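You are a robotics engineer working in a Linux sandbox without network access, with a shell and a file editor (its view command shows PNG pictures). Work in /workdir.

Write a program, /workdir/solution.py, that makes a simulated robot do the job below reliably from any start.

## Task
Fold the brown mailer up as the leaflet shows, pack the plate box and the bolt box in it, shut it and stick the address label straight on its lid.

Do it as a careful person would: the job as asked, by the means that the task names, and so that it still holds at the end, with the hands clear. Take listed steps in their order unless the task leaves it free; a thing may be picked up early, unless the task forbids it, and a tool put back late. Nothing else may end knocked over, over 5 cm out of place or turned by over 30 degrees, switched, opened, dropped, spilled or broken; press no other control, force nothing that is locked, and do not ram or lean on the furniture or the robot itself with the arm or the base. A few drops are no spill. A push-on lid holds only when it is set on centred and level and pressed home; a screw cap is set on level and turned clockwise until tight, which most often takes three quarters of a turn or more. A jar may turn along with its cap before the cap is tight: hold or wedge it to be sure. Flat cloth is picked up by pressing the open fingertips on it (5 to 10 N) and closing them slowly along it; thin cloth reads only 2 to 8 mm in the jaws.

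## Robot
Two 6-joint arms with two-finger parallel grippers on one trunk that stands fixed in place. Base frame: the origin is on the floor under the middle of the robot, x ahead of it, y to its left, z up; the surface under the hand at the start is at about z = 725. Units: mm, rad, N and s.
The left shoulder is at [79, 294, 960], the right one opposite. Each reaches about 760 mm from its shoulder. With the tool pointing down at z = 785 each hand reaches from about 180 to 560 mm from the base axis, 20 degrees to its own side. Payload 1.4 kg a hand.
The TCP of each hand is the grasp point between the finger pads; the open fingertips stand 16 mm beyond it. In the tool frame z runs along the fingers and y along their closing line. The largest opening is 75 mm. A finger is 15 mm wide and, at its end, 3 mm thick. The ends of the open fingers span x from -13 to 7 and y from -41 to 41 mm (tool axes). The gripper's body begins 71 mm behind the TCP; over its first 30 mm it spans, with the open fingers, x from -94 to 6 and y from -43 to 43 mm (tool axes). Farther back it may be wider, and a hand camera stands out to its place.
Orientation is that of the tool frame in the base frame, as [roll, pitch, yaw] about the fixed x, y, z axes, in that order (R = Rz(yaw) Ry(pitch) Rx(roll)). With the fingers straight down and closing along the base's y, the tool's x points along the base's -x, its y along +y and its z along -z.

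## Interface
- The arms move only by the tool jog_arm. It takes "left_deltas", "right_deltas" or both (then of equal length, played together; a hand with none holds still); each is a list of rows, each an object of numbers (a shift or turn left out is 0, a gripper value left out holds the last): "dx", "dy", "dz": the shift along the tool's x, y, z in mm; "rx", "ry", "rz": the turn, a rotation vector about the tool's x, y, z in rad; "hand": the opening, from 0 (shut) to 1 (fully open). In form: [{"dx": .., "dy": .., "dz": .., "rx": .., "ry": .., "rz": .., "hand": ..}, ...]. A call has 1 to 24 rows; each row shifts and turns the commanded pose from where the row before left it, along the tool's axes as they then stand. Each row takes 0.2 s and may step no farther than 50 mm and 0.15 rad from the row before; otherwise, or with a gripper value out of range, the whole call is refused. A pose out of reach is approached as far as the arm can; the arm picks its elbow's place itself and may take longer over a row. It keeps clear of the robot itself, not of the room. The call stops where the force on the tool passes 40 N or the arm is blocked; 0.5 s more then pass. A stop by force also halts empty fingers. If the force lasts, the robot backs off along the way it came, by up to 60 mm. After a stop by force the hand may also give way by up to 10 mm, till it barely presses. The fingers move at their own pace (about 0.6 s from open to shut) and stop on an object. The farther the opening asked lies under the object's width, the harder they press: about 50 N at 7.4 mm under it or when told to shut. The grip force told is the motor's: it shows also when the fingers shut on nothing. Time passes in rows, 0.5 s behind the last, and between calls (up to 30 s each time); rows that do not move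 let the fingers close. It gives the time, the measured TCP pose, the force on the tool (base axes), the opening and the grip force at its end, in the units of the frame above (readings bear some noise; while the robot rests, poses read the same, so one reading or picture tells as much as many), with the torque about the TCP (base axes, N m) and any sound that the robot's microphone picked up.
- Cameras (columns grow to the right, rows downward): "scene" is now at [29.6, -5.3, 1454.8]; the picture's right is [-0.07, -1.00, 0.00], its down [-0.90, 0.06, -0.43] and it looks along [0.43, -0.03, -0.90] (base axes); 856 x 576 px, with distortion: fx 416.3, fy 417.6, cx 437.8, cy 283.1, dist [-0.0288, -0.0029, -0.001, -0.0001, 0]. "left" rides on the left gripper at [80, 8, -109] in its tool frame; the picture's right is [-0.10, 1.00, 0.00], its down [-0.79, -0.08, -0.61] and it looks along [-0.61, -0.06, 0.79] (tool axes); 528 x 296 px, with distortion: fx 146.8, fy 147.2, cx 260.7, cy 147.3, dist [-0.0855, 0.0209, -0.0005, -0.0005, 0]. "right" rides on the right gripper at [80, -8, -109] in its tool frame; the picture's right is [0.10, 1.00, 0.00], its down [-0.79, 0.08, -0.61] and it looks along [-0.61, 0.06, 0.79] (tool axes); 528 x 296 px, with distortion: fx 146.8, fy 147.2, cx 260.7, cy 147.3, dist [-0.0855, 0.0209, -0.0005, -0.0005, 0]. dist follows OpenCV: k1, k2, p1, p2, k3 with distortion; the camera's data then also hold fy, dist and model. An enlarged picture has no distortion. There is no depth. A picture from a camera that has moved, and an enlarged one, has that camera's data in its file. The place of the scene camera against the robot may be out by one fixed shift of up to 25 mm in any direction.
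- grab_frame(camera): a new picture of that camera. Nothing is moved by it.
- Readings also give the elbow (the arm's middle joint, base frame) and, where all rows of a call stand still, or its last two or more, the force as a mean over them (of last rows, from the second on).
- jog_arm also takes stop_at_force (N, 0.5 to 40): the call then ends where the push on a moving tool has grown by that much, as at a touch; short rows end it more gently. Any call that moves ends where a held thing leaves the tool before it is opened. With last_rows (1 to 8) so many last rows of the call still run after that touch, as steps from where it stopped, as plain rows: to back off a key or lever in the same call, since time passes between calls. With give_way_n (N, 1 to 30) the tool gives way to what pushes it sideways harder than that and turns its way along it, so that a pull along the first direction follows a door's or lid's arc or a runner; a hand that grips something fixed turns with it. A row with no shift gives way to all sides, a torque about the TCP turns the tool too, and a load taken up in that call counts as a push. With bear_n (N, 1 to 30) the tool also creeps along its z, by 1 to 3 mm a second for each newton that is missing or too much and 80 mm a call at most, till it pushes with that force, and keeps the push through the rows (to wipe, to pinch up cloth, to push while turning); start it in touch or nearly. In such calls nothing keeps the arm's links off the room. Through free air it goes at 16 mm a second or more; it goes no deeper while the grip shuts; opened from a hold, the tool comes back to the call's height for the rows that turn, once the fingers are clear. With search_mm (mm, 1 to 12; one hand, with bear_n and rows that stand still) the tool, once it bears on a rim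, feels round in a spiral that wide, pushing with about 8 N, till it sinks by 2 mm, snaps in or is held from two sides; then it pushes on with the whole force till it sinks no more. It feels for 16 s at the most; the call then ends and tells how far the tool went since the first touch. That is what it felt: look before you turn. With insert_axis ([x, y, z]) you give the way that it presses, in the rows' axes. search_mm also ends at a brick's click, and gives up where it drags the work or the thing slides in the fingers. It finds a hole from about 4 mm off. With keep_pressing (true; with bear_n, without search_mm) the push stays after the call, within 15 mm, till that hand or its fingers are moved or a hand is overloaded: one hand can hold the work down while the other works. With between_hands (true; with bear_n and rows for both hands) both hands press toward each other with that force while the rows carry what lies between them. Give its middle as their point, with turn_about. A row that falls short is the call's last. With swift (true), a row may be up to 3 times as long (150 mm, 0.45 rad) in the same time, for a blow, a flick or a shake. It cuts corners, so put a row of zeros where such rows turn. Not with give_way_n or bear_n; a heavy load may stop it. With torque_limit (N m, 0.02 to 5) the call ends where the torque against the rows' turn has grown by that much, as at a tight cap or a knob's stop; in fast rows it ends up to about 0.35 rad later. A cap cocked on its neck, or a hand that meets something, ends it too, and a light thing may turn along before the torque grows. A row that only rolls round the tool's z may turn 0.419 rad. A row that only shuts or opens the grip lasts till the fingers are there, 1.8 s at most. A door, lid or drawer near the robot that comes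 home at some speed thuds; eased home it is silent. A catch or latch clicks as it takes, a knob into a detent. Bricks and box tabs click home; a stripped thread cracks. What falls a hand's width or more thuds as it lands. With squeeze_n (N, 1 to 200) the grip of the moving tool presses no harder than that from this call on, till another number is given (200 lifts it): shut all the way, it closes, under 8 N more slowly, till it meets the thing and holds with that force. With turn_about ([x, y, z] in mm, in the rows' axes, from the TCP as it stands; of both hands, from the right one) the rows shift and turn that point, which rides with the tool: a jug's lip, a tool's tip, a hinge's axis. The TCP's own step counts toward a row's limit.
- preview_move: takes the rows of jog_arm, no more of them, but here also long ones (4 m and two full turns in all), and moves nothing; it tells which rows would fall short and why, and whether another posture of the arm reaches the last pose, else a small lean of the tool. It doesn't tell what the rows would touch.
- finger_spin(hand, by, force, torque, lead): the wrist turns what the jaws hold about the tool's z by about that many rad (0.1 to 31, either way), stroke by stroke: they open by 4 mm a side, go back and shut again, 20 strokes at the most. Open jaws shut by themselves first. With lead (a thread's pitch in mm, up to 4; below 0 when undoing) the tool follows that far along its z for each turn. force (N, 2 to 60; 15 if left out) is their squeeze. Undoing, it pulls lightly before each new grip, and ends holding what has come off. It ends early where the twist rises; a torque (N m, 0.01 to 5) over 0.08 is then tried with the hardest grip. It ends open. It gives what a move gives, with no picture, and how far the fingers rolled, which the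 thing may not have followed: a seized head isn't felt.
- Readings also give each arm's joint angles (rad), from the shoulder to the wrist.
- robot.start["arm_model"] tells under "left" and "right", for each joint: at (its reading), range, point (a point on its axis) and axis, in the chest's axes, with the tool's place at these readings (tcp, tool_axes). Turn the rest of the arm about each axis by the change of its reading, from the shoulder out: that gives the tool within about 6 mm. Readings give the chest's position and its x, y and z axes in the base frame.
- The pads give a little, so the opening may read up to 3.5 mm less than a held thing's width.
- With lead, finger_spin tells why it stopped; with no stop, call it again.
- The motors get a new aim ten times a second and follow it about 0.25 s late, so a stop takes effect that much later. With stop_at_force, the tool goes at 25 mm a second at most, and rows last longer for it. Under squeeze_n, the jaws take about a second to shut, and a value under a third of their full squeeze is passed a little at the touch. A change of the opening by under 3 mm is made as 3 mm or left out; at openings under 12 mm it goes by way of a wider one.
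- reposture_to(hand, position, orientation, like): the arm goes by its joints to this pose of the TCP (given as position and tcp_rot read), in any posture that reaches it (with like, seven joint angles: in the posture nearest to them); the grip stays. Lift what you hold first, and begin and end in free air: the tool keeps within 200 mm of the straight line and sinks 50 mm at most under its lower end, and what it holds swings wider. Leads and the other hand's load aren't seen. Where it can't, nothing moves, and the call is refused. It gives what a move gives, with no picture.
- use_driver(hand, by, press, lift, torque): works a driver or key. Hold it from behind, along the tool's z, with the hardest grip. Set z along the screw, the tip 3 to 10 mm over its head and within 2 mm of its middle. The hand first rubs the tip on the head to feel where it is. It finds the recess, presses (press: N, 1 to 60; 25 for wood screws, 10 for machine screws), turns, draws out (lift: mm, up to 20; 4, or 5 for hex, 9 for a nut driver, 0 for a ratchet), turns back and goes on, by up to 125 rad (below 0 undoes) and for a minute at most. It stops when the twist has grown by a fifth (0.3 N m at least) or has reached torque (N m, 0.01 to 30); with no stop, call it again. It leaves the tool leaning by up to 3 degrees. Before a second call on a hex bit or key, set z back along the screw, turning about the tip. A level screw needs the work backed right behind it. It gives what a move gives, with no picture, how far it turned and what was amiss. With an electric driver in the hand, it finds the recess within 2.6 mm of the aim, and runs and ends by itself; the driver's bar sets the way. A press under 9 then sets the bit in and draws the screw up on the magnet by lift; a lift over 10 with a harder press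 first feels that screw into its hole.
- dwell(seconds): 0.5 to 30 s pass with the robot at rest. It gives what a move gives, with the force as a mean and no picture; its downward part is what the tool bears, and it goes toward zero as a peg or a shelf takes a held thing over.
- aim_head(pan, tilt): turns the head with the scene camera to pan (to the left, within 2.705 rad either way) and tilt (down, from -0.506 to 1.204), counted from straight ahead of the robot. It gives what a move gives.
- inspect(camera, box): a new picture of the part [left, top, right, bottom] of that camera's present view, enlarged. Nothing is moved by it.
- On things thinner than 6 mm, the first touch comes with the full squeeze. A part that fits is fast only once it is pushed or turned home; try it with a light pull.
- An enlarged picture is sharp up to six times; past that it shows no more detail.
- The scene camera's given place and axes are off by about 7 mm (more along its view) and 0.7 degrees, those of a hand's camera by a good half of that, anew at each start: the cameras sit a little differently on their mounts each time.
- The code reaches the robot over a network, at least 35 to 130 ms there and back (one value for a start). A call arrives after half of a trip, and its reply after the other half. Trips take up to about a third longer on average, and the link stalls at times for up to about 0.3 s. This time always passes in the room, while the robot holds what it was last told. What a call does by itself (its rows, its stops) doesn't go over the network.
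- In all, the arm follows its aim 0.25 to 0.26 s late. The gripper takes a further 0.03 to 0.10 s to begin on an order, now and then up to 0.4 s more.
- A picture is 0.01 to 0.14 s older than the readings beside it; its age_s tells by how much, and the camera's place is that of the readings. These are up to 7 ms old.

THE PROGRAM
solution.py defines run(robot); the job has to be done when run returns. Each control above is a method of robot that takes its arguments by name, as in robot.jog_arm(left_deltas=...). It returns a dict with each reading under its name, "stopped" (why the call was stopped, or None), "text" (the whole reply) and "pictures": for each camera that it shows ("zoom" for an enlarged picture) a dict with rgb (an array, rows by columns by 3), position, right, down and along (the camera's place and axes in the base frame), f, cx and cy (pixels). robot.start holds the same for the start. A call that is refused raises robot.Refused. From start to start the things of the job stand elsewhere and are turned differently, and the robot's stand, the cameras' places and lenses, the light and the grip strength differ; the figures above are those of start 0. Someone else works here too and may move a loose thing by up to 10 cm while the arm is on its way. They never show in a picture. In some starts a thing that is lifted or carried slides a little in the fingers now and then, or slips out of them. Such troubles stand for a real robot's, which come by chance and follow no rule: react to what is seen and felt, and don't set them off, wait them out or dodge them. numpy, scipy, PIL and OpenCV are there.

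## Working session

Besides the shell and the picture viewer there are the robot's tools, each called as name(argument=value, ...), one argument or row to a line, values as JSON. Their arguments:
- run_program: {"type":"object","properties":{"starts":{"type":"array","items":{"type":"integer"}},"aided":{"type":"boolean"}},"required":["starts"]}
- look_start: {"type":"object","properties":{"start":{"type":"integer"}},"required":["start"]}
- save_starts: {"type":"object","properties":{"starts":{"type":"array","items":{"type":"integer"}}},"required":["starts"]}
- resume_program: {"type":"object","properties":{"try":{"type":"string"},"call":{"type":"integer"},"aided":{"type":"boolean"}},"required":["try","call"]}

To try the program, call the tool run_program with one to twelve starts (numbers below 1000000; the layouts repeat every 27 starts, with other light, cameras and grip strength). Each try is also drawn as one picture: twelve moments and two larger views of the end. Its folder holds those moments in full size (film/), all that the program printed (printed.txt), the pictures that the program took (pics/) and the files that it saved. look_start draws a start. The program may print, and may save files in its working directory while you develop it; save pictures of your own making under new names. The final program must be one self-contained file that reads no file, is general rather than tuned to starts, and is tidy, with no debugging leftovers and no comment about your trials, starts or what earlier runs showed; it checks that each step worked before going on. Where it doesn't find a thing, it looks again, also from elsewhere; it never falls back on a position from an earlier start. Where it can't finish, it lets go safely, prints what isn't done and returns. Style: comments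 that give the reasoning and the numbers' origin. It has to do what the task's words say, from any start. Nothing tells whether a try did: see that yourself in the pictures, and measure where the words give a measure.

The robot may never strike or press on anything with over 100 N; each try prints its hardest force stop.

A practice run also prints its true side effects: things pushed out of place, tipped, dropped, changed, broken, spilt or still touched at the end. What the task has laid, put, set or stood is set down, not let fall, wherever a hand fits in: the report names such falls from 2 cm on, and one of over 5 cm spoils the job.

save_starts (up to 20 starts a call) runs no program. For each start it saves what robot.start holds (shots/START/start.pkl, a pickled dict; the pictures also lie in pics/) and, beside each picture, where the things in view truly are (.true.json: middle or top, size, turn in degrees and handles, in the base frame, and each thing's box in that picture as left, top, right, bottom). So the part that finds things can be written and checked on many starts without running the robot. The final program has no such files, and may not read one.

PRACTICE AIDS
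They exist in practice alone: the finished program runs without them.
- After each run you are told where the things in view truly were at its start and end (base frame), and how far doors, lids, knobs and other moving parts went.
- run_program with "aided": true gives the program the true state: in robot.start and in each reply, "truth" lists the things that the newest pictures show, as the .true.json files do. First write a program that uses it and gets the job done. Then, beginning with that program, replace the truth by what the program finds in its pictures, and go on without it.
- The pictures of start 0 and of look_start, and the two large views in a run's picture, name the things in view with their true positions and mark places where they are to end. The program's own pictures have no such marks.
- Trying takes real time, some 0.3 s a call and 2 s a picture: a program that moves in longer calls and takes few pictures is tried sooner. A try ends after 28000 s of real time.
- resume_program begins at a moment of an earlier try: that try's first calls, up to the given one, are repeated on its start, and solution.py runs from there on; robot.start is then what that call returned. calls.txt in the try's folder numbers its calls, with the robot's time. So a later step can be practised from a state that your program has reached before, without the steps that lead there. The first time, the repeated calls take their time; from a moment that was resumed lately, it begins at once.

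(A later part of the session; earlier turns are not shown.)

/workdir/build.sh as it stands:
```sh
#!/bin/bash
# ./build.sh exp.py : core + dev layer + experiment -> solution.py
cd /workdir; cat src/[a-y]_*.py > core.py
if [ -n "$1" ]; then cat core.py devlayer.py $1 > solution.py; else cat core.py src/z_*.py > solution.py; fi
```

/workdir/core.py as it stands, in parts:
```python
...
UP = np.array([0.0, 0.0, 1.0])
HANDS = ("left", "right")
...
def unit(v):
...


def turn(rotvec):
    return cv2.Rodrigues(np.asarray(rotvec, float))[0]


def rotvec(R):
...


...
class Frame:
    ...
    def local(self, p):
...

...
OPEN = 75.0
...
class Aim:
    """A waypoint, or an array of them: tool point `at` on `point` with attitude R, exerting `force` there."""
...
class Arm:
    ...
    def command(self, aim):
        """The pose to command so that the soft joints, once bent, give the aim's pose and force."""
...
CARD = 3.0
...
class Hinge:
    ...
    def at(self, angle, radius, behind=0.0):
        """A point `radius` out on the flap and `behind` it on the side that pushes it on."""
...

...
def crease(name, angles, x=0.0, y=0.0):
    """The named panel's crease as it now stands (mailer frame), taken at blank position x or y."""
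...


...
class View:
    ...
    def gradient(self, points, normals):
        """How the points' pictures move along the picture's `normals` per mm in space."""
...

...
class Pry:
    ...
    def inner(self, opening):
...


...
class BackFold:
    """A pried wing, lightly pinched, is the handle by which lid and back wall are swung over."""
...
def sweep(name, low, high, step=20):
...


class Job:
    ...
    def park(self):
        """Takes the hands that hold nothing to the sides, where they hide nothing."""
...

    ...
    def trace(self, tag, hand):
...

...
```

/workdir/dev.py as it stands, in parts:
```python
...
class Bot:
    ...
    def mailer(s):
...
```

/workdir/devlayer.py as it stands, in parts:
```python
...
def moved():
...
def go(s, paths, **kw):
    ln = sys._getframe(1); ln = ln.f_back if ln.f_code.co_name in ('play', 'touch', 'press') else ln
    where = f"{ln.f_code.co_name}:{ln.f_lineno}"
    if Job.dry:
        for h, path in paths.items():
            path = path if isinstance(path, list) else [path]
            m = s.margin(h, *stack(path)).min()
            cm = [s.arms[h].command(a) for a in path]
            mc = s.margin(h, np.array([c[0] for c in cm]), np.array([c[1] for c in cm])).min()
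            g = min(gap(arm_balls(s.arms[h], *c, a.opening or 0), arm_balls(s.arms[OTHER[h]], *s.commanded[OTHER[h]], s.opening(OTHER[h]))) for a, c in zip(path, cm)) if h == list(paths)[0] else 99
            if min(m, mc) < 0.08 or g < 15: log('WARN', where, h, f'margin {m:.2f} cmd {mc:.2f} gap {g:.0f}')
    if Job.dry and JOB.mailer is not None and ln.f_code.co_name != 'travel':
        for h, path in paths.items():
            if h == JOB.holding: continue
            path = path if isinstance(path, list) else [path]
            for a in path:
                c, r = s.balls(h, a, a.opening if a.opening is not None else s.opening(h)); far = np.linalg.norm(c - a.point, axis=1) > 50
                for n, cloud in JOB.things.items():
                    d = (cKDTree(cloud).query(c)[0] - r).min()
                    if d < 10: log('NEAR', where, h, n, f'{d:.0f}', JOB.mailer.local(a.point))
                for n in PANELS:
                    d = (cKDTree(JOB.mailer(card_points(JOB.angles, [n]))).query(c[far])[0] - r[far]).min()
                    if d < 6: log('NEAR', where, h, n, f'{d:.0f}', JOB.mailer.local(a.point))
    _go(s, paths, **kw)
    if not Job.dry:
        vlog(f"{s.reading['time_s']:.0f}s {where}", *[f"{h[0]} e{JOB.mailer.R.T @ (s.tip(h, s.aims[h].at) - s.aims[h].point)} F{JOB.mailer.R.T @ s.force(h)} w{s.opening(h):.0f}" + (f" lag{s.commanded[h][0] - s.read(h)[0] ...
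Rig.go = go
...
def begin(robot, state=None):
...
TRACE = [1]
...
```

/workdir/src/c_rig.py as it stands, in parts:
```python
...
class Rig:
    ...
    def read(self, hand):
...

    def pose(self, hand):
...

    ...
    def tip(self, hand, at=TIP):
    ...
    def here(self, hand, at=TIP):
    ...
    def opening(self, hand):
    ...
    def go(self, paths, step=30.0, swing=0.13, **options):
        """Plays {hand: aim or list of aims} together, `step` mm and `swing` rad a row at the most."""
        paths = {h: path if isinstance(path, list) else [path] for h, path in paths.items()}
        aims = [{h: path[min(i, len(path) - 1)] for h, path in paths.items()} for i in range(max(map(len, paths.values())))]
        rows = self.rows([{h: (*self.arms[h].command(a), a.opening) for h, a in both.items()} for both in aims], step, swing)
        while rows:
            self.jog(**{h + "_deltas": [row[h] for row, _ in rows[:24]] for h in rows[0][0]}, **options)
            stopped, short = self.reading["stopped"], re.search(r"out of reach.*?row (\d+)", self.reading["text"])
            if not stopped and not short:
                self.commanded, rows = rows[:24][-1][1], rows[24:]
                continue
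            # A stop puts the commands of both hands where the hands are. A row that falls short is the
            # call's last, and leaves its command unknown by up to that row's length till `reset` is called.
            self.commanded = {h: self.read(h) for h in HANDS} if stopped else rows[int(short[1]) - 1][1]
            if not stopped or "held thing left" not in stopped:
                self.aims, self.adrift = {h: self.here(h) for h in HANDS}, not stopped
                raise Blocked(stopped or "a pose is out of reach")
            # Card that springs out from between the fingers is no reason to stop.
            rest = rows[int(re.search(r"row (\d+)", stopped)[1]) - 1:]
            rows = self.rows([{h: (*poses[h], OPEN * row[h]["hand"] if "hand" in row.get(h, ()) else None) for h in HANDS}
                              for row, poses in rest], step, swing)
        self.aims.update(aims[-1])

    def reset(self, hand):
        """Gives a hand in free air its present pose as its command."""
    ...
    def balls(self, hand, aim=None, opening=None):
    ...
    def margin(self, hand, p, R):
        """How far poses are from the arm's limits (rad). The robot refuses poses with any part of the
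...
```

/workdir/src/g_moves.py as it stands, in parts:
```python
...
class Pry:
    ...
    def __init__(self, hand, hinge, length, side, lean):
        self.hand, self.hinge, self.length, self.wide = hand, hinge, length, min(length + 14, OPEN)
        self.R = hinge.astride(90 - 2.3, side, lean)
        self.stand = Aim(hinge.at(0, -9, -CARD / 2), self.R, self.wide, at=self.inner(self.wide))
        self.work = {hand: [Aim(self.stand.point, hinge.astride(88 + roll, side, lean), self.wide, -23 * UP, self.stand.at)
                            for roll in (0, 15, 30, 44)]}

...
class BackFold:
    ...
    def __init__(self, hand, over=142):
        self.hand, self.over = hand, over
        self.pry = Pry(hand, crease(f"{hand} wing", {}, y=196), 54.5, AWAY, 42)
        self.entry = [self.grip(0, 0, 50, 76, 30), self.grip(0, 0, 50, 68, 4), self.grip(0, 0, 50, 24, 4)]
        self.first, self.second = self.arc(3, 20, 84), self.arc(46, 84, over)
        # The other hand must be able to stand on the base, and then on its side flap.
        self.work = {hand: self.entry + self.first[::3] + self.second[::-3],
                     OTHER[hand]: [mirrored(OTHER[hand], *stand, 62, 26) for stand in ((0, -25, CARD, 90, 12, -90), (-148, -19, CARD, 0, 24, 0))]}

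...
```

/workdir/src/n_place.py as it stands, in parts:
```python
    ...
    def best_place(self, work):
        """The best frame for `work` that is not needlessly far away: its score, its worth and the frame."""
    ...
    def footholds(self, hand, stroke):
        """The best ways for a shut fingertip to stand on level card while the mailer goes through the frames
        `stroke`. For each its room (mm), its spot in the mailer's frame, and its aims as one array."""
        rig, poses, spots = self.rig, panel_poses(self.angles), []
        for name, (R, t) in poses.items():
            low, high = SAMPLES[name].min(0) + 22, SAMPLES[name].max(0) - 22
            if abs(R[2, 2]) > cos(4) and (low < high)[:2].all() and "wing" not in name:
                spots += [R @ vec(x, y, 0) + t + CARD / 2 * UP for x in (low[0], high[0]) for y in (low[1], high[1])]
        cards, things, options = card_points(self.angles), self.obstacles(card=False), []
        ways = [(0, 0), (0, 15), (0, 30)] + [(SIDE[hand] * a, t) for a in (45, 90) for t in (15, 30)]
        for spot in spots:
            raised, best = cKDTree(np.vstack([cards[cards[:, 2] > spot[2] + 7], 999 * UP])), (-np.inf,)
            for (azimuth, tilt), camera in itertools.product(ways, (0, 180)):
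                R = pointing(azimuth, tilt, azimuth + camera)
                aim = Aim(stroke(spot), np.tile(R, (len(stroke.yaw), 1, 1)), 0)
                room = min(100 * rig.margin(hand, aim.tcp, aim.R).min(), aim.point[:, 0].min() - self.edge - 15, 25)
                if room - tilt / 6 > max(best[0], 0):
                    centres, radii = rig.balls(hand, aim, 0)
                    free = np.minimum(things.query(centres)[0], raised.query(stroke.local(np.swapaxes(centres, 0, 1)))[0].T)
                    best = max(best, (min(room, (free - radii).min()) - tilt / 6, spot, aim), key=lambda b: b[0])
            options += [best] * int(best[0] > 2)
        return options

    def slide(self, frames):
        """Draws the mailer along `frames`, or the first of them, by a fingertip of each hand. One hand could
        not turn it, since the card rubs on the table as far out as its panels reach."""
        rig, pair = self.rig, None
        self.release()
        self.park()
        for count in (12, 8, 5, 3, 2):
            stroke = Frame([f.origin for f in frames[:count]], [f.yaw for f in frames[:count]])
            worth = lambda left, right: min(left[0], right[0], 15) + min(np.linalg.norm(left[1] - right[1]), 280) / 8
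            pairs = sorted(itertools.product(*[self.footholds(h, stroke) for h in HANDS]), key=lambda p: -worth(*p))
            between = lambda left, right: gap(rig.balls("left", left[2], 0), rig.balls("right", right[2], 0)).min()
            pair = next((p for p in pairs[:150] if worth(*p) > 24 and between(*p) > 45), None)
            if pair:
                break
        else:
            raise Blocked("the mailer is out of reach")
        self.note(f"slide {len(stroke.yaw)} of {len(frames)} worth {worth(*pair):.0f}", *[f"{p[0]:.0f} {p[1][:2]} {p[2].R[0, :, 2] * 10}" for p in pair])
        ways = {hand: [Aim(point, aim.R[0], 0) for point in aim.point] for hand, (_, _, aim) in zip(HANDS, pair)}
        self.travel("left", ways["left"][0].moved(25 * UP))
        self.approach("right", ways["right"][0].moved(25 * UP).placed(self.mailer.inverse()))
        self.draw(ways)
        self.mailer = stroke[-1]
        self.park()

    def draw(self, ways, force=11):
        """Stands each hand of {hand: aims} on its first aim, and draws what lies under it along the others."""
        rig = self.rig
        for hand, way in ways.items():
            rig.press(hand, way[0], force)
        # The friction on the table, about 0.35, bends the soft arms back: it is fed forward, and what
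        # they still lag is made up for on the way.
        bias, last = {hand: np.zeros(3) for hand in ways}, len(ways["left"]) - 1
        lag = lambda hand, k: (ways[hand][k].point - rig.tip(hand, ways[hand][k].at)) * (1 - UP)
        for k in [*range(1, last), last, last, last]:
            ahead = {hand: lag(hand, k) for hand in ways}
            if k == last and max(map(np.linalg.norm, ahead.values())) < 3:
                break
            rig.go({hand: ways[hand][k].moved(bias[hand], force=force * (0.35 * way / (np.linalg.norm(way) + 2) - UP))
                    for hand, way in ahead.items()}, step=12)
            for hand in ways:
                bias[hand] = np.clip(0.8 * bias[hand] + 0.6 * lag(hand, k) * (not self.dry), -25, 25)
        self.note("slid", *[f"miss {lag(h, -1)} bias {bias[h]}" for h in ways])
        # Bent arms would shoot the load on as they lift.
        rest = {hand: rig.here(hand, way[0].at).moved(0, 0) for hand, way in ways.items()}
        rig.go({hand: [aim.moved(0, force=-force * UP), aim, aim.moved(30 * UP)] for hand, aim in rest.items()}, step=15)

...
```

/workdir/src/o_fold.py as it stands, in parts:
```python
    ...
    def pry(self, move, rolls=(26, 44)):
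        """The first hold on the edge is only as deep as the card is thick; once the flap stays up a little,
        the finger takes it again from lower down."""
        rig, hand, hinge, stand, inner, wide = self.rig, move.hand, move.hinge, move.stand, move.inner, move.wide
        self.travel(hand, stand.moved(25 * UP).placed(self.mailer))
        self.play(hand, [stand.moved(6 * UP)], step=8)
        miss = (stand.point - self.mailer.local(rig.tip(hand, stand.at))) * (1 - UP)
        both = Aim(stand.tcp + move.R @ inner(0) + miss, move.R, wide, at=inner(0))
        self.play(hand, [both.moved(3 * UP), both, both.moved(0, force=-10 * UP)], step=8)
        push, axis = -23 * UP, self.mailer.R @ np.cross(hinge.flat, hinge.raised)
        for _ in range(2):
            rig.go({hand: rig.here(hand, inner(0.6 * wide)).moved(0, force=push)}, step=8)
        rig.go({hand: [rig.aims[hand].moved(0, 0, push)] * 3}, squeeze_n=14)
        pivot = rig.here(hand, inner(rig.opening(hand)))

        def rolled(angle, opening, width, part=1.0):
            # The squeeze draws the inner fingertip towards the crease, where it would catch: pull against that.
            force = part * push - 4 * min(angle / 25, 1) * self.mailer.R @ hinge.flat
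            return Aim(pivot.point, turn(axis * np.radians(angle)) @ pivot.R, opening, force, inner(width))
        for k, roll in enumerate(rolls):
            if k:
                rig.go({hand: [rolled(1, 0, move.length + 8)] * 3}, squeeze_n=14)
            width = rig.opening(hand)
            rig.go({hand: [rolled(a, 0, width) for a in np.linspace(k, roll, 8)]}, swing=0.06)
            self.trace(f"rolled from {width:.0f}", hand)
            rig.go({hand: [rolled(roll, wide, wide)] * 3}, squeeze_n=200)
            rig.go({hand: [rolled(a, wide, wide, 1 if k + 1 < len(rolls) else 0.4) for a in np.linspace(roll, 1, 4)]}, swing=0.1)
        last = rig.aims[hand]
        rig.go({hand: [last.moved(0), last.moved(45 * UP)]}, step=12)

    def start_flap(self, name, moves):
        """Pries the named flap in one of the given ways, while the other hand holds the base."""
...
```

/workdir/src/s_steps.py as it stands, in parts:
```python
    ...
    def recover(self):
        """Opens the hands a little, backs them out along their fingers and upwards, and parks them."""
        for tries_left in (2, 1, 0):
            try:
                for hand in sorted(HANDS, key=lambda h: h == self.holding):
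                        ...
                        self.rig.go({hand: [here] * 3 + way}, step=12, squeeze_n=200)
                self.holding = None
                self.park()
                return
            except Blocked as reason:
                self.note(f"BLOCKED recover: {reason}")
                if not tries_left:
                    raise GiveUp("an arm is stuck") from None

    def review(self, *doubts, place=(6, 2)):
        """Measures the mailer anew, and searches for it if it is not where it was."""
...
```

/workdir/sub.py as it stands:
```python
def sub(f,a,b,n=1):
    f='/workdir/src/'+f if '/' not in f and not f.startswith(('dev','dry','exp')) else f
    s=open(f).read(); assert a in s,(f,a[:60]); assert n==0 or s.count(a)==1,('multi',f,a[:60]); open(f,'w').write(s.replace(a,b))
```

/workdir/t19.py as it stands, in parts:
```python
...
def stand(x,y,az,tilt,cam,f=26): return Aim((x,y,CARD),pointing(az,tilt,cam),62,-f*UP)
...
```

```bash
cd /workdir && python3 - <<'EOF'
from sub import sub
sub('s_steps.py', '''                self.holding = None
                self.park()
                return
''', '''                self.holding = None
                if self.rig.adrift:
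                    for hand in HANDS:
                        self.rig.reset(hand)
                    self.rig.adrift = False
                self.park()
                return
''')
sub('c_rig.py', '''self.aims, self.adrift = {h: self.here(h) for h in HANDS}, not stopped''', '''self.aims, self.adrift = {h: self.here(h) for h in HANDS}, not stopped''')
sub('n_place.py', '''        ways = [(0, 0), (0, 15), (0, 30)] + ''', '''        ways = [(0, 0), (90, 0), (0, 15), (0, 30)] + ''')
sub('n_place.py', '''                if room - tilt / 6 > max(best[0], 0):
                    centres, radii = rig.balls(hand, aim, 0)
                    free = np.minimum(things.query(centres)[0], raised.query(stroke.local(np.swapaxes(centres, 0, 1)))[0].T)
                    best = max(best, (min(room, (free - radii).min()) - tilt / 6, spot, aim), key=lambda b: b[0])
''', '''                if room - tilt / 6 > max(best[0], 0):
                    pulling = rig.arms[hand].command(aim.moved(0, force=7 * unit(np.gradient(aim.point, axis=0)) - 13 * UP))
                    centres, radii = rig.balls(hand, aim, 0)
                    free = np.minimum(things.query(centres)[0], raised.query(stroke.local(np.swapaxes(centres, 0, 1)))[0].T)
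                    room = min(room, (free - radii).min(), 100 * rig.margin(hand, *pulling).min())
                    best = max(best, (room - tilt / 6, spot, aim), key=lambda b: b[0])
''')
sub('n_place.py', '''        self.draw(ways)
        self.mailer = stroke[-1]
        self.park()

    def draw(self, ways, force=11):''', '''        try:
            self.draw(ways, 13)
        finally:
            self.mailer = min(frames[:count], key=lambda f: sum(np.linalg.norm(f(p[1]) - rig.tip(h)) for h, p in zip(HANDS, pair)))
        self.park()

    def draw(self, ways, force=11):''')
sub('n_place.py', '''        # The friction on the table, about 0.35, bends the soft arms back: it is fed forward, and what
        # they still lag is made up for on the way.
        bias, last''', '''        # The friction on the table, about 0.35, bends the soft arms back by 6 mm a newton. It is fed forward,
        # and what they still lag adds to the pull, up to what the fingertips' own friction can give.
        def pull(hand, way):
            wanted = 0.35 * force * way / (np.linalg.norm(way) + 2) + bias[hand]
            return wanted * min(0.62 * force / (np.linalg.norm(wanted) + 1e-9), 1)
        bias, last''')
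sub('n_place.py', '''            rig.go({hand: ways[hand][k].moved(bias[hand], force=force * (0.35 * way / (np.linalg.norm(way) + 2) - UP))
                    for hand, way in ahead.items()}, step=12)
            for hand in ways:
                bias[hand] = np.clip(0.8 * bias[hand] + 0.6 * lag(hand, k) * (not self.dry), -25, 25)
''', '''            rig.go({hand: ways[hand][k].moved(0, force=pull(hand, way) - force * UP) for hand, way in ahead.items()}, step=12)
            for hand in ways:
                bias[hand] = 0.8 * bias[hand] + 0.1 * lag(hand, k) * (not self.dry)
''')
sub('o_fold.py', '''        rig.go({hand: [rig.aims[hand].moved(0, 0, push)] * 3}, squeeze_n=14)
        pivot''', '''        self.trace(f"stood {self.mailer.local(rig.tip(hand, stand.at)) - stand.point} roll {np.degrees(rotvec(rig.pose(hand)[1] @ (self.mailer.R @ move.R).T)) @ axis:.1f}", hand)
        rig.go({hand: [rig.aims[hand].moved(0, 0, push)] * 3}, squeeze_n=14)
        self.trace(f"squeezed {self.mailer.local(rig.tip(hand, inner(rig.opening(hand)))) - stand.point} roll {np.degrees(rotvec(rig.pose(hand)[1] @ (self.mailer.R @ move.R).T)) @ axis:.1f}", hand)
        pivot''')
sub('o_fold.py', '''            rig.go({hand: [rolled(a, 0, width) for a in np.linspace(k, roll, 8)]}, swing=0.06)
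            self.trace(f"rolled from {width:.0f}", hand)
''', '''            for part in np.split(np.linspace(k, roll, 8), 4):
                rig.go({hand: [rolled(a, 0, width) for a in part]}, swing=0.06)
                self.trace(f"rolled {part[-1]:.0f} {np.degrees(rotvec(rig.pose(hand)[1] @ (self.mailer.R @ move.R).T)) @ axis:.1f}", hand)
''')
EOF
cat > exp.py <<'EOF'
@guarded
def run(robot):
    S = os.getcwd().split('start')[-1]
    job = begin(robot, f'/workdir/runs/107_start{S}/lid_come_off_the_table.pkl'); TRACE[0] = 2; ONLY[0] = 'wing|lid|back wall'
    moves = [BackFold(hand) for hand in HANDS]
    move = max(moves, key=lambda move: sum(job.best_place(work)[0] for work in (move.pry.work, move.work)))
    wing = f"{move.hand} wing"
    job.start_flap(wing, [move.pry]); job.park(); job.review(sweep(wing, 0, 40))
EOF
./build.sh exp.py; grep lid_come runs/107_start{0,3,10}/marks.txt
```

```text
runs/107_start0/marks.txt:lid_come_off_the_table 228
runs/107_start3/marks.txt:lid_come_off_the_table 385
runs/107_start10/marks.txt:lid_come_off_the_table 207
```

resume_program(
  try="107_start10",
  call=207,
  aided=true,
)

```text
start 10: the program ran to its end; ended at 480 s after 42 calls; force stops 0; side effects: none; picture: runs/108_start10/film.png
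truly, at the start (base frame, mm): brown mailer middle [394.0, 21.0, 726.0], turned -90.0 degrees; plate box middle [336.0, 366.0, 735.0], turned -179.0 degrees; brown mailer inside top [398.0, 21.0, 728.0], turned -90.0 degrees; bolt box middle [536.0, 351.0, 734.0], turned 176.0 degrees; address label middle [570.0, -256.0, 800.0], turned -124.0 degrees; brown mailer left inner wall middle [394.0, 230.0, 726.0], turned to 0.0 degrees (shut 90.0, open 0.0); brown mailer left wall top middle [394.0, 196.0, 726.0], turned to 0.0 degrees (shut 90.0, open 0.0); brown mailer left outer wall middle [394.0, 161.0, 726.0], turned to 0.0 degrees (shut 90.0, open 0.0); brown mailer right front ear middle [302.0, -111.0, 726.0], turned to -0.0 degrees (shut 90.0, open 0.0); brown mailer front wall middle [301.0, 21.0, 726.0], turned to 0.0 degrees (shut 90.0, open 0.0); brown mailer left front ear middle [302.0, 153.0, 726.0], turned to -0.0 degrees (shut 90.0, open 0.0); brown mailer left back ear middle [486.0, 153.0, 726.0], turned to 0.0 degrees (shut 90.0, open 0.0); brown mailer right outer wall middle [394.0, -119.0, 726.0], turned to 0.0 degrees (shut 90.0, open 0.0); brown mailer right wall top middle [393.0, -154.0, 726.0], turned to 0.0 degrees (shut 90.0, open 0.0); brown mailer right inner wall middle [393.0, -188.0, 726.0], turned to 0.0 degrees (shut 90.0, open 0.0); brown mailer right back ear middle [485.0, -112.0, 726.0], turned to 0.0 degrees (shut 90.0, open 0.0)
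truly, at the end (base frame, mm): brown mailer middle [444.0, 33.0, 727.0], turned -90.0 degrees; plate box middle [336.0, 366.0, 735.0], turned -179.0 degrees; brown mailer inside top [448.0, 32.0, 728.0], turned -90.0 degrees; bolt box middle [536.0, 351.0, 734.0], turned 176.0 degrees; address label middle [570.0, -256.0, 800.0], turned -124.0 degrees; brown mailer left inner wall middle [445.0, 240.0, 736.0], turned to 18.1 degrees (shut 90.0, open 0.0); brown mailer left front ear middle [377.0, 165.0, 756.0], turned to -0.7 degrees (shut 90.0, open 0.0); brown mailer left wall top middle [445.0, 207.0, 727.0], turned to 0.1 degrees (shut 90.0, open 0.0); brown mailer right inner wall middle [443.0, -175.0, 736.0], turned to 18.0 degrees (shut 90.0, open 0.0); brown mailer left outer wall middle [445.0, 173.0, 727.0], turned to 0.0 degrees (shut 90.0, open 0.0); brown mailer right front ear middle [376.0, -100.0, 756.0], turned to -0.7 degrees (shut 90.0, open 0.0); brown mailer right wall top middle [443.0, -142.0, 727.0], turned to 0.1 degrees (shut 90.0, open 0.0); label feeder middle [608.0, -281.0, 762.0], turned -124.0 degrees; brown mailer left back ear middle [537.0, 164.0, 727.0], turned to 0.2 degrees (shut 90.0, open 0.0); brown mailer right outer wall middle [443.0, -107.0, 727.0], turned to 0.0 degrees (shut 90.0, open 0.0); brown mailer front wall middle [377.0, 33.0, 757.0], turned to 79.1 degrees (shut 90.0, open 0.0)
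truly, parts that move: brown mailer left inner wall turns from 90 (shut) to 0 (open) degrees: 0 at the start, -0.6 to 45 on the way, 18.1 at the end; brown mailer left wall top turns from 90 (shut) to 0 (open) degrees: 0 at the start, 0 to 12.4 on the way, 0.1 at the end; brown mailer left outer wall turns from 90 (shut) to 0 (open) degrees: 0 at the start, -0.1 to 0 on the way, 0 at the end; brown mailer right front ear turns from 90 (shut) to 0 (open) degrees: -0 at the start, -0.8 to -0 on the way, -0.7 at the end; brown mailer front wall turns from 90 (shut) to 0 (open) degrees: 0 at the start, 0 to 134.3 on the way, 79.1 at the end; brown mailer left front ear turns from 90 (shut) to 0 (open) degrees: -0 at the start, -0.8 to -0 on the way, -0.7 at the end; brown mailer left back ear turns from 90 (shut) to 0 (open) degrees: 0 at the start, 0 to 0.2 on the way, 0.2 at the end; brown mailer right outer wall turns from 90 (shut) to 0 (open) degrees: 0 at the start, -0.1 to 0 on the way, 0 at the end
```

```bash
cd /workdir; grep -v travel runs/108_start10/verbose.txt | cut -c1-190 | tail -52
```

```text
 arranged [439 39] -90 worth [26]
 holder right free 29 apart 25 at [74 0 3] z [-2 -1 -10] x [-8 -5 2]
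 approach 0.88
422s hold:1515 r e[3 -1 0] F[0 -2 10] w62 
423s hold:1515 r e[1 -0 -1] F[-1 1 16] w62 
429s pry:1727 l e[-1 -3 2] F[0 0 -0] w68 r e[1 -0 -1] F[-1 2 16] w62 
433s pry:1730 l e[-1 -6 -5] F[-0 -0 10] w68 r e[1 0 -1] F[0 1 16] w62 
437s pry:1733 l e[-3 -6 -9] F[1 3 20] w68 r e[1 0 -1] F[-1 2 15] w62 
437s pry:1733 l e[0 -0 -1] F[1 1 24] w68 r e[1 0 -1] F[0 1 17] w62 
SNAP 0 437s stood [-3 -9 -15] roll 0.8 w68 F[1 1 24]: | [444.0, 32.0, 726.0] yaw -91 tilt 0
444s pry:1735 l e[2 -0 -1] F[2 1 23] w62 r e[1 0 -1] F[-1 1 16] w62 
SNAP 1 444s squeezed [-5 -9 -15] roll 0.7 w62 F[2 1 23]: | [444.0, 32.0, 726.0] yaw -90 tilt 0
445s pry:1748 l e[4 -1 0] F[-0 1 23] w61 r e[1 1 -1] F[-1 1 14] w62 | Lwing=2
SNAP 2 445s rolled 4 2.8 w61 F[-0 1 23]: Lwing=2 | [444.0, 32.0, 726.0] yaw -90 tilt 0
446s pry:1748 l e[6 -2 -1] F[-2 -1 24] w61 r e[1 1 -1] F[-2 1 17] w62 | Lwing=11
SNAP 3 446s rolled 11 9.7 w61 F[-2 -1 24]: Lwing=11 | [444.0, 32.0, 726.0] yaw -90 tilt 0
448s pry:1748 l e[8 -1 1] F[-4 -1 25] w60 r e[1 1 -1] F[-1 1 16] w62 | Lwing=19
SNAP 4 448s rolled 19 16.5 w60 F[-4 -1 25]: Lwing=19 | [444.0, 32.0, 726.0] yaw -90 tilt 0
450s pry:1748 l e[4 1 0] F[-5 2 23] w50 r e[1 0 -1] F[-1 1 16] w62 | Lwing=25
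SNAP 5 450s rolled 26 24.9 w50 F[-5 2 23]: Lwing=25 | [444.0, 32.0, 726.0] yaw -90 tilt 0
451s pry:1750 l e[-1 1 1] F[-4 0 25] w67 r e[1 1 -1] F[-1 1 16] w62 | Lwing=2
452s pry:1751 l e[-8 1 -1] F[1 2 24] w68 r e[1 1 -1] F[1 2 18] w62 | Lwing=0
454s pry:1745 l e[-2 1 -0] F[0 0 25] w50 r e[1 1 -1] F[-1 1 15] w62 
456s pry:1748 l e[5 2 -0] F[2 2 20] w24 r e[1 1 -1] F[-0 1 18] w62 
SNAP 6 456s rolled 7 7.1 w24 F[2 2 20]: | [444.0, 32.0, 726.0] yaw -90 tilt 0
458s pry:1748 l e[19 1 -4] F[-0 -0 20] w0 r e[1 1 -1] F[-1 1 15] w62 
SNAP 7 458s rolled 19 16.8 w0 F[-0 -0 20]: | [444.0, 33.0, 726.0] yaw -90 tilt 0
460s pry:1748 l e[20 2 -8] F[-3 2 21] w0 r e[1 1 -1] F[-1 1 16] w62 
SNAP 8 460s rolled 32 28.2 w0 F[-3 2 21]: | [444.0, 33.0, 726.0] yaw -90 tilt 0
461s pry:1748 l e[20 5 -11] F[-3 1 21] w0 r e[1 1 -1] F[-0 1 16] w62 | Lwing=4
SNAP 9 461s rolled 44 39.3 w0 F[-3 1 21]: Lwing=4 | [444.0, 33.0, 726.0] yaw -90 tilt 0
462s pry:1750 l e[1 4 2] F[-5 1 24] w67 r e[1 1 -1] F[-0 1 16] w62 
466s pry:1751 l e[-6 10 9] F[-1 2 11] w69 r e[1 0 -1] F[1 0 16] w62 
468s pry:1753 l e[-4 -1 -5] F[1 1 -1] w69 r e[1 0 -1] F[1 0 16] w62 | Lwing=5
471s let_go:1520 r e[1 -3 -5] F[0 -1 -0] w62 
 look share 0.91 moved [-0 -0] 0.2
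 true/seen front=79/79 Linner=18/19 Rinner=18/19 | err [-5 6] 0.3
END real 84s cpu 11s sim 480s calls 42
```

View /workdir/runs/108_start10/strip0.jpg

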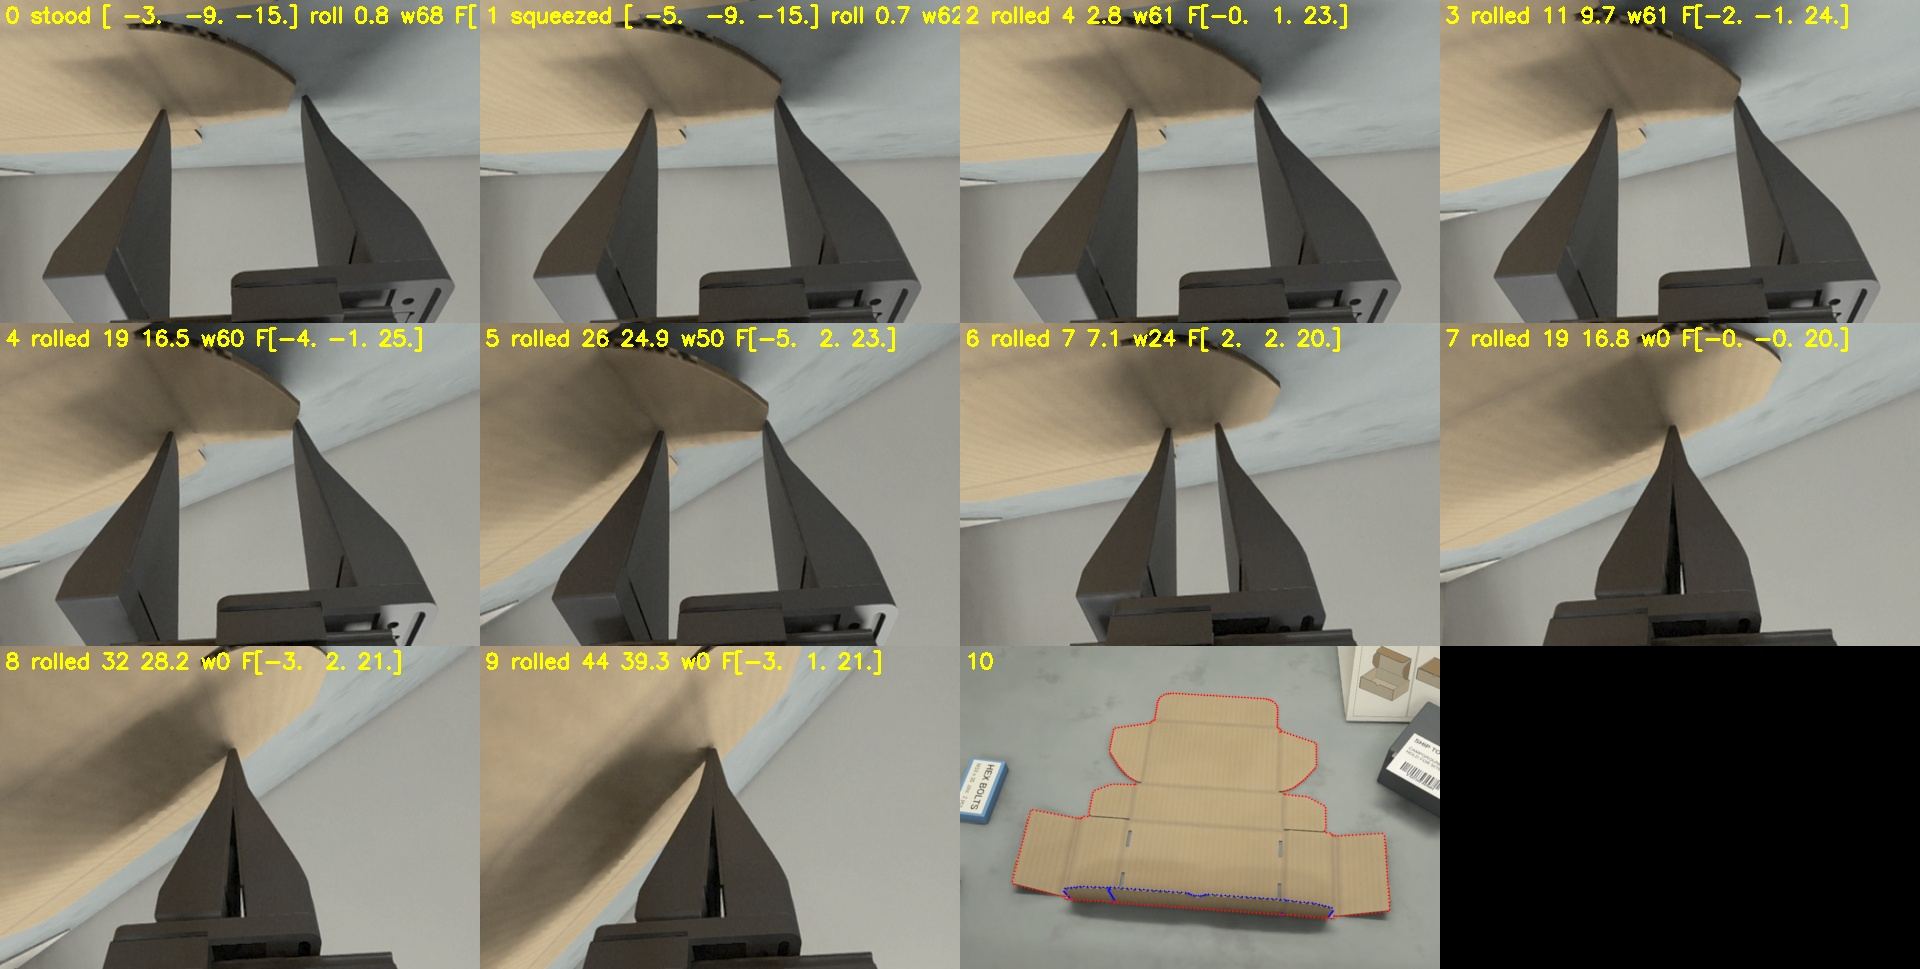

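```bash
cd /workdir
python3 - <<'EOF'
from sub import sub
s=open('src/o_fold.py').read()
a=s.index('        self.trace(f"stood'); b=s.index('        last = rig.aims[hand]\n        rig.go({hand: [last.moved(0), last.moved(45')
s=s[:a]+'''        rig.go({hand: [rig.aims[hand].moved(0, 0, push)] * 3}, squeeze_n=12)
        pivot = rig.here(hand, inner(rig.opening(hand)))

        def rolled(angle, opening, width, part=1.0):
            # The squeeze draws the inner fingertip towards the crease, where it would catch: pull against that.
            force = part * push - 5 * min(angle / 20, 1) * self.mailer.R @ hinge.flat
            return Aim(pivot.point, turn(axis * np.radians(angle)) @ pivot.R, opening, force, inner(width))
        for k, roll in enumerate(rolls):
            if k:
                rig.go({hand: [rolled(1, move.length - 3, move.length + 8)] * 4}, squeeze_n=12)
            width = rig.opening(hand)
            # The press shuts a rolled hand too, by half its sine. The squeeze makes way for that, or the
            # inner fingertip would slide onto the flap and lay it flat again.
            for low, high, squeeze in ((k, 8, 12), (8, 16, 8), (16, roll, 6)):
                rig.go({hand: [rolled(a, move.length - 3, width) for a in np.linspace(low, high, 4)[1:]]}, swing=0.06, squeeze_n=squeeze)
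            self.trace(f"rolled from {width:.0f}", hand)
            rig.go({hand: [rolled(roll, wide, wide)] * 3}, squeeze_n=200)
            rig.go({hand: [rolled(a, wide, wide, 1 if k + 1 < len(rolls) else 0.4) for a in np.linspace(roll, 1, 4)]}, swing=0.1)
'''+s[b:]
s=s.replace("push, axis = -23 * UP,","push, axis = -21 * UP,")
open('src/o_fold.py','w').write(s)
sub('g_moves.py','''        self.hand, self.hinge, self.length, self.wide = hand, hinge, length, min(length + 14, OPEN)
''','''        self.hand, self.hinge, self.length, self.wide = hand, hinge, length, min(length + 18, OPEN)
''')
sub('g_moves.py','''        self.stand = Aim(hinge.at(0, -9, -CARD / 2),''','''        self.stand = Aim(hinge.at(0, -max(9, 66 - length), -CARD / 2),''')
sub('g_moves.py','''self.wide, -23 * UP, self.stand.at)''','''self.wide, -21 * UP, self.stand.at)''')
sub('g_moves.py','''crease(f"{hand} wing", {}, y=196), 54.5''','''crease(f"{hand} wing", {}, y=202), 54.5''')
EOF
./build.sh exp.py
```

```text
(no output)
```

resume_program(
  try="107_start10",
  call=207,
  aided=true,
)

```text
start 10: the program ran to its end; ended at 474 s after 32 calls; force stops 0; side effects: none; picture: runs/109_start10/film.png
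truly, at the start (base frame, mm): brown mailer middle [394.0, 21.0, 726.0], turned -90.0 degrees; plate box middle [336.0, 366.0, 735.0], turned -179.0 degrees; brown mailer inside top [398.0, 21.0, 728.0], turned -90.0 degrees; bolt box middle [536.0, 351.0, 734.0], turned 176.0 degrees; address label middle [570.0, -256.0, 800.0], turned -124.0 degrees; brown mailer left inner wall middle [394.0, 230.0, 726.0], turned to 0.0 degrees (shut 90.0, open 0.0); brown mailer left wall top middle [394.0, 196.0, 726.0], turned to 0.0 degrees (shut 90.0, open 0.0); brown mailer left outer wall middle [394.0, 161.0, 726.0], turned to 0.0 degrees (shut 90.0, open 0.0); brown mailer right front ear middle [302.0, -111.0, 726.0], turned to -0.0 degrees (shut 90.0, open 0.0); brown mailer front wall middle [301.0, 21.0, 726.0], turned to 0.0 degrees (shut 90.0, open 0.0); brown mailer left front ear middle [302.0, 153.0, 726.0], turned to -0.0 degrees (shut 90.0, open 0.0); brown mailer left back ear middle [486.0, 153.0, 726.0], turned to 0.0 degrees (shut 90.0, open 0.0); brown mailer right outer wall middle [394.0, -119.0, 726.0], turned to 0.0 degrees (shut 90.0, open 0.0); brown mailer right wall top middle [393.0, -154.0, 726.0], turned to 0.0 degrees (shut 90.0, open 0.0); brown mailer right inner wall middle [393.0, -188.0, 726.0], turned to 0.0 degrees (shut 90.0, open 0.0); brown mailer right back ear middle [485.0, -112.0, 726.0], turned to 0.0 degrees (shut 90.0, open 0.0)
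truly, at the end (base frame, mm): brown mailer middle [444.0, 32.0, 727.0], turned -90.0 degrees; plate box middle [336.0, 366.0, 735.0], turned -179.0 degrees; brown mailer inside top [448.0, 32.0, 728.0], turned -90.0 degrees; bolt box middle [536.0, 351.0, 734.0], turned 176.0 degrees; address label middle [570.0, -256.0, 800.0], turned -124.0 degrees; brown mailer left inner wall middle [445.0, 240.0, 736.0], turned to 18.1 degrees (shut 90.0, open 0.0); brown mailer left front ear middle [377.0, 165.0, 756.0], turned to -0.8 degrees (shut 90.0, open 0.0); brown mailer left wall top middle [445.0, 207.0, 727.0], turned to 0.1 degrees (shut 90.0, open 0.0); brown mailer left outer wall middle [445.0, 172.0, 727.0], turned to -0.0 degrees (shut 90.0, open 0.0); brown mailer right inner wall middle [443.0, -175.0, 736.0], turned to 18.0 degrees (shut 90.0, open 0.0); brown mailer right front ear middle [376.0, -100.0, 756.0], turned to -0.8 degrees (shut 90.0, open 0.0); brown mailer right wall top middle [443.0, -143.0, 727.0], turned to 0.1 degrees (shut 90.0, open 0.0); label feeder middle [608.0, -281.0, 762.0], turned -124.0 degrees; brown mailer left back ear middle [536.0, 164.0, 727.0], turned to 0.2 degrees (shut 90.0, open 0.0); brown mailer right outer wall middle [443.0, -108.0, 727.0], turned to 0.0 degrees (shut 90.0, open 0.0); brown mailer front wall middle [376.0, 33.0, 757.0], turned to 79.1 degrees (shut 90.0, open 0.0)
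truly, parts that move: brown mailer left inner wall turns from 90 (shut) to 0 (open) degrees: 0 at the start, 0 to 18.1 on the way, 18.1 at the end; brown mailer left wall top turns from 90 (shut) to 0 (open) degrees: 0 at the start, 0 to 0.1 on the way, 0.1 at the end; brown mailer left outer wall turns from 90 (shut) to 0 (open) degrees: 0 at the start, 0 to 0 on the way, -0 at the end; brown mailer right front ear turns from 90 (shut) to 0 (open) degrees: -0 at the start, -0.8 to -0 on the way, -0.8 at the end; brown mailer front wall turns from 90 (shut) to 0 (open) degrees: 0 at the start, 0 to 79.1 on the way, 79.1 at the end; brown mailer left front ear turns from 90 (shut) to 0 (open) degrees: -0 at the start, -0.8 to -0 on the way, -0.8 at the end; brown mailer left back ear turns from 90 (shut) to 0 (open) degrees: 0 at the start, 0 to 0.2 on the way, 0.2 at the end; brown mailer right outer wall turns from 90 (shut) to 0 (open) degrees: 0 at the start, 0 to 0 on the way, 0 at the end
```

```bash
cd /workdir && grep -v travel runs/109_start10/verbose.txt | sed 's/ r e\[[^]]*\] F\[[^]]*\] w62//' | cut -c1-150 | tail -32
```

```text
 arranged [439 39] -90 worth [21]
 holder right free 26 apart 13 at [74 0 3] z [-0 -0 -10] x [-9 -5 0]
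 approach 0.88
422s hold:1515 
423s hold:1515 
429s pry:1727 l e[-1 -4 1] F[-0 -2 -0] w72 
433s pry:1730 l e[-2 -6 -5] F[-1 -2 10] w72 
436s pry:1733 l e[-2 -5 -8] F[1 3 19] w72 
437s pry:1733 l e[1 -0 -1] F[1 1 22] w72 
443s pry:1734 l e[2 -1 -1] F[-0 -0 21] w65 
445s pry:1748 l e[6 -1 1] F[-3 -0 21] w64 | Lwing=8
446s pry:1748 l e[8 -1 1] F[-5 -1 22] w62 | Lwing=16
447s pry:1748 l e[6 3 2] F[-6 -1 21] w53 | Lwing=26
SNAP 0 447s rolled from 65 w53 F[-6 -1 21]: Lwing=26 | [444.0, 33.0, 726.0] yaw -90 tilt 0
449s pry:1750 l e[12 3 2] F[-5 -0 22] w72 | Lwing=7
450s pry:1751 l e[4 2 -0] F[0 0 21] w73 
452s pry:1743 l e[2 2 0] F[0 1 19] w68 
453s pry:1748 l e[9 1 1] F[-2 -2 21] w68 | Lwing=13
454s pry:1748 l e[12 1 1] F[-2 1 20] w67 | Lwing=23
456s pry:1748 l e[12 8 1] F[-6 -1 22] w55 | Lwing=53
SNAP 1 456s rolled from 68 w55 F[-6 -1 22]: Lwing=53 | [444.0, 32.0, 726.0] yaw -90 tilt 0
457s pry:1750 l e[8 8 4] F[-6 -0 23] w71 | Lwing=23
460s pry:1751 l e[29 4 12] F[5 3 7] w72 | Lwing=-0
463s pry:1753 l e[4 -4 -4] F[1 3 -0] w73 | Lwing=10
465s let_go:1520 
 look share 0.90 moved [0 -0] 0.2
 true/seen front=79/79 Linner=18/19 Rinner=18/19 | err [-5 7] 0.3
END real 77s cpu 11s sim 474s calls 32
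```

```bash
cd /workdir && python3 - <<'EOF'
s=open('src/o_fold.py').read()
a=s.index('        def rolled(angle'); b=s.index('        last = rig.aims[hand]\n        rig.go({hand: [last.moved(0), last.moved(45')
s=s[:a]+'''        def rolled(angle, opening, width, part=1.0):
            # The squeeze draws the inner fingertip towards the crease: pull against that.
            force = part * push - 4 * min(angle / 20, 1) * (opening < wide) * self.mailer.R @ hinge.flat
            return Aim(pivot.point, turn(axis * np.radians(angle)) @ pivot.R, opening, force, inner(width))
        for k, roll in enumerate(rolls):
            if k:
                rig.go({hand: [rolled(1, 0, move.length + 8)] * 3}, squeeze_n=12)
            # The jaws may follow only as far as the rising edge comes nearer. Left to shut, they would
            # draw the inner fingertip onto the flap, which would lay it flat again.
            width = rig.opening(hand)
            rig.go({hand: [rolled(a, width - (4 if a < 28 else 7.5), width) for a in np.linspace(k, roll, 8)]}, swing=0.06)
            self.trace(f"rolled from {width:.0f}", hand)
            rig.go({hand: [rolled(roll, wide, wide)] * 3}, squeeze_n=200)
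            rig.go({hand: [rolled(a, wide, wide, 1 if k + 1 < len(rolls) else 0.5) for a in np.linspace(roll, 1, 4)]}, swing=0.1)
'''+s[b:]
open('src/o_fold.py','w').write(s)
s=open('devlayer.py').read()
s=s.replace('''w{s.opening(h):.0f}" + (f" lag''','''w{s.opening(h):.0f}/{s.reading[h + '_gripper_force']:.0f}" + (f" lag''')
open('devlayer.py','w').write(s)
EOF
./build.sh exp.py
```

```text
(no output)
```

resume_program(
  try="107_start10",
  call=207,
  aided=true,
)

```text
start 10: the program ran to its end; ended at 473 s after 28 calls; force stops 0; side effects: none; picture: runs/110_start10/film.png
truly, at the start (base frame, mm): brown mailer middle [394.0, 21.0, 726.0], turned -90.0 degrees; plate box middle [336.0, 366.0, 735.0], turned -179.0 degrees; brown mailer inside top [398.0, 21.0, 728.0], turned -90.0 degrees; bolt box middle [536.0, 351.0, 734.0], turned 176.0 degrees; address label middle [570.0, -256.0, 800.0], turned -124.0 degrees; brown mailer left inner wall middle [394.0, 230.0, 726.0], turned to 0.0 degrees (shut 90.0, open 0.0); brown mailer left wall top middle [394.0, 196.0, 726.0], turned to 0.0 degrees (shut 90.0, open 0.0); brown mailer left outer wall middle [394.0, 161.0, 726.0], turned to 0.0 degrees (shut 90.0, open 0.0); brown mailer right front ear middle [302.0, -111.0, 726.0], turned to -0.0 degrees (shut 90.0, open 0.0); brown mailer front wall middle [301.0, 21.0, 726.0], turned to 0.0 degrees (shut 90.0, open 0.0); brown mailer left front ear middle [302.0, 153.0, 726.0], turned to -0.0 degrees (shut 90.0, open 0.0); brown mailer left back ear middle [486.0, 153.0, 726.0], turned to 0.0 degrees (shut 90.0, open 0.0); brown mailer right outer wall middle [394.0, -119.0, 726.0], turned to 0.0 degrees (shut 90.0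, open 0.0); brown mailer right wall top middle [393.0, -154.0, 726.0], turned to 0.0 degrees (shut 90.0, open 0.0); brown mailer right inner wall middle [393.0, -188.0, 726.0], turned to 0.0 degrees (shut 90.0, open 0.0); brown mailer right back ear middle [485.0, -112.0, 726.0], turned to 0.0 degrees (shut 90.0, open 0.0)
truly, at the end (base frame, mm): brown mailer middle [444.0, 32.0, 727.0], turned -90.0 degrees; plate box middle [336.0, 366.0, 735.0], turned -179.0 degrees; brown mailer inside top [448.0, 32.0, 728.0], turned -90.0 degrees; bolt box middle [536.0, 351.0, 734.0], turned 176.0 degrees; address label middle [570.0, -256.0, 800.0], turned -124.0 degrees; brown mailer left inner wall middle [445.0, 240.0, 736.0], turned to 18.1 degrees (shut 90.0, open 0.0); brown mailer left front ear middle [377.0, 165.0, 756.0], turned to -0.8 degrees (shut 90.0, open 0.0); brown mailer left wall top middle [445.0, 207.0, 727.0], turned to 0.1 degrees (shut 90.0, open 0.0); brown mailer left outer wall middle [445.0, 172.0, 727.0], turned to 0.0 degrees (shut 90.0, open 0.0); brown mailer right inner wall middle [443.0, -175.0, 736.0], turned to 18.0 degrees (shut 90.0, open 0.0); brown mailer right front ear middle [376.0, -100.0, 756.0], turned to -0.8 degrees (shut 90.0, open 0.0); brown mailer right wall top middle [443.0, -142.0, 727.0], turned to 0.1 degrees (shut 90.0, open 0.0); label feeder middle [608.0, -281.0, 762.0], turned -124.0 degrees; brown mailer left back ear middle [536.0, 164.0, 727.0], turned to 0.2 degrees (shut 90.0, open 0.0); brown mailer right outer wall middle [443.0, -108.0, 727.0], turned to 0.0 degrees (shut 90.0, open 0.0); brown mailer front wall middle [377.0, 33.0, 757.0], turned to 79.1 degrees (shut 90.0, open 0.0)
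truly, parts that move: brown mailer left inner wall turns from 90 (shut) to 0 (open) degrees: 0 at the start, 0 to 18.1 on the way, 18.1 at the end; brown mailer left wall top turns from 90 (shut) to 0 (open) degrees: 0 at the start, 0 to 0.1 on the way, 0.1 at the end; brown mailer left outer wall turns from 90 (shut) to 0 (open) degrees: 0 at the start, 0 to 0 on the way, 0 at the end; brown mailer right front ear turns from 90 (shut) to 0 (open) degrees: -0 at the start, -0.8 to -0 on the way, -0.8 at the end; brown mailer front wall turns from 90 (shut) to 0 (open) degrees: 0 at the start, 0 to 79.1 on the way, 79.1 at the end; brown mailer left front ear turns from 90 (shut) to 0 (open) degrees: -0 at the start, -0.8 to -0 on the way, -0.8 at the end; brown mailer left back ear turns from 90 (shut) to 0 (open) degrees: 0 at the start, 0 to 0.2 on the way, 0.2 at the end; brown mailer right outer wall turns from 90 (shut) to 0 (open) degrees: 0 at the start, 0 to 0 on the way, 0 at the end
```

```bash
cd /workdir && grep -v travel runs/110_start10/verbose.txt | sed 's/ r e\[[^]]*\] F\[[^]]*\] w62[^ ]*//' | cut -c1-150 | tail -19
```

```text
429s pry:1727 l e[-1 -3 0] F[-1 -2 0] w72/0 
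432s pry:1730 l e[-1 -6 -5] F[-0 0 9] w72/0 
436s pry:1733 l e[-3 -5 -8] F[1 2 19] w72/0 
437s pry:1733 l e[0 -0 -1] F[1 1 21] w72/0 
443s pry:1734 l e[2 -1 -1] F[-1 -0 21] w63/11 
445s pry:1747 l e[8 1 2] F[-5 -1 22] w59/1 | Lwing=28
SNAP 0 445s rolled from 63 w59 F[-5 -1 22]: Lwing=28 | [444.0, 32.0, 726.0] yaw -90 tilt 0
447s pry:1749 l e[2 1 1] F[0 -1 22] w72/0 | Lwing=9
449s pry:1750 l e[-3 1 -0] F[1 1 22] w72/0 
450s pry:1743 l e[2 -1 -0] F[-2 -2 23] w60/14 
454s pry:1747 l e[6 5 2] F[-5 -1 23] w52/0 | Lwing=53
SNAP 1 454s rolled from 60 w52 F[-5 -1 23]: Lwing=53 | [444.0, 32.0, 726.0] yaw -90 tilt 0
456s pry:1749 l e[-0 4 2] F[-1 -1 21] w72/0 | Lwing=23
458s pry:1750 l e[-5 6 8] F[-1 0 10] w73/0 
462s pry:1752 l e[-3 -2 -5] F[1 -1 -0] w73/0 
464s let_go:1520 
 look share 0.91 moved [0 -0] 0.2
 true/seen front=79/79 Linner=18/19 Rinner=18/19 | err [-5 7] 0.3
END real 70s cpu 10s sim 473s calls 28
```

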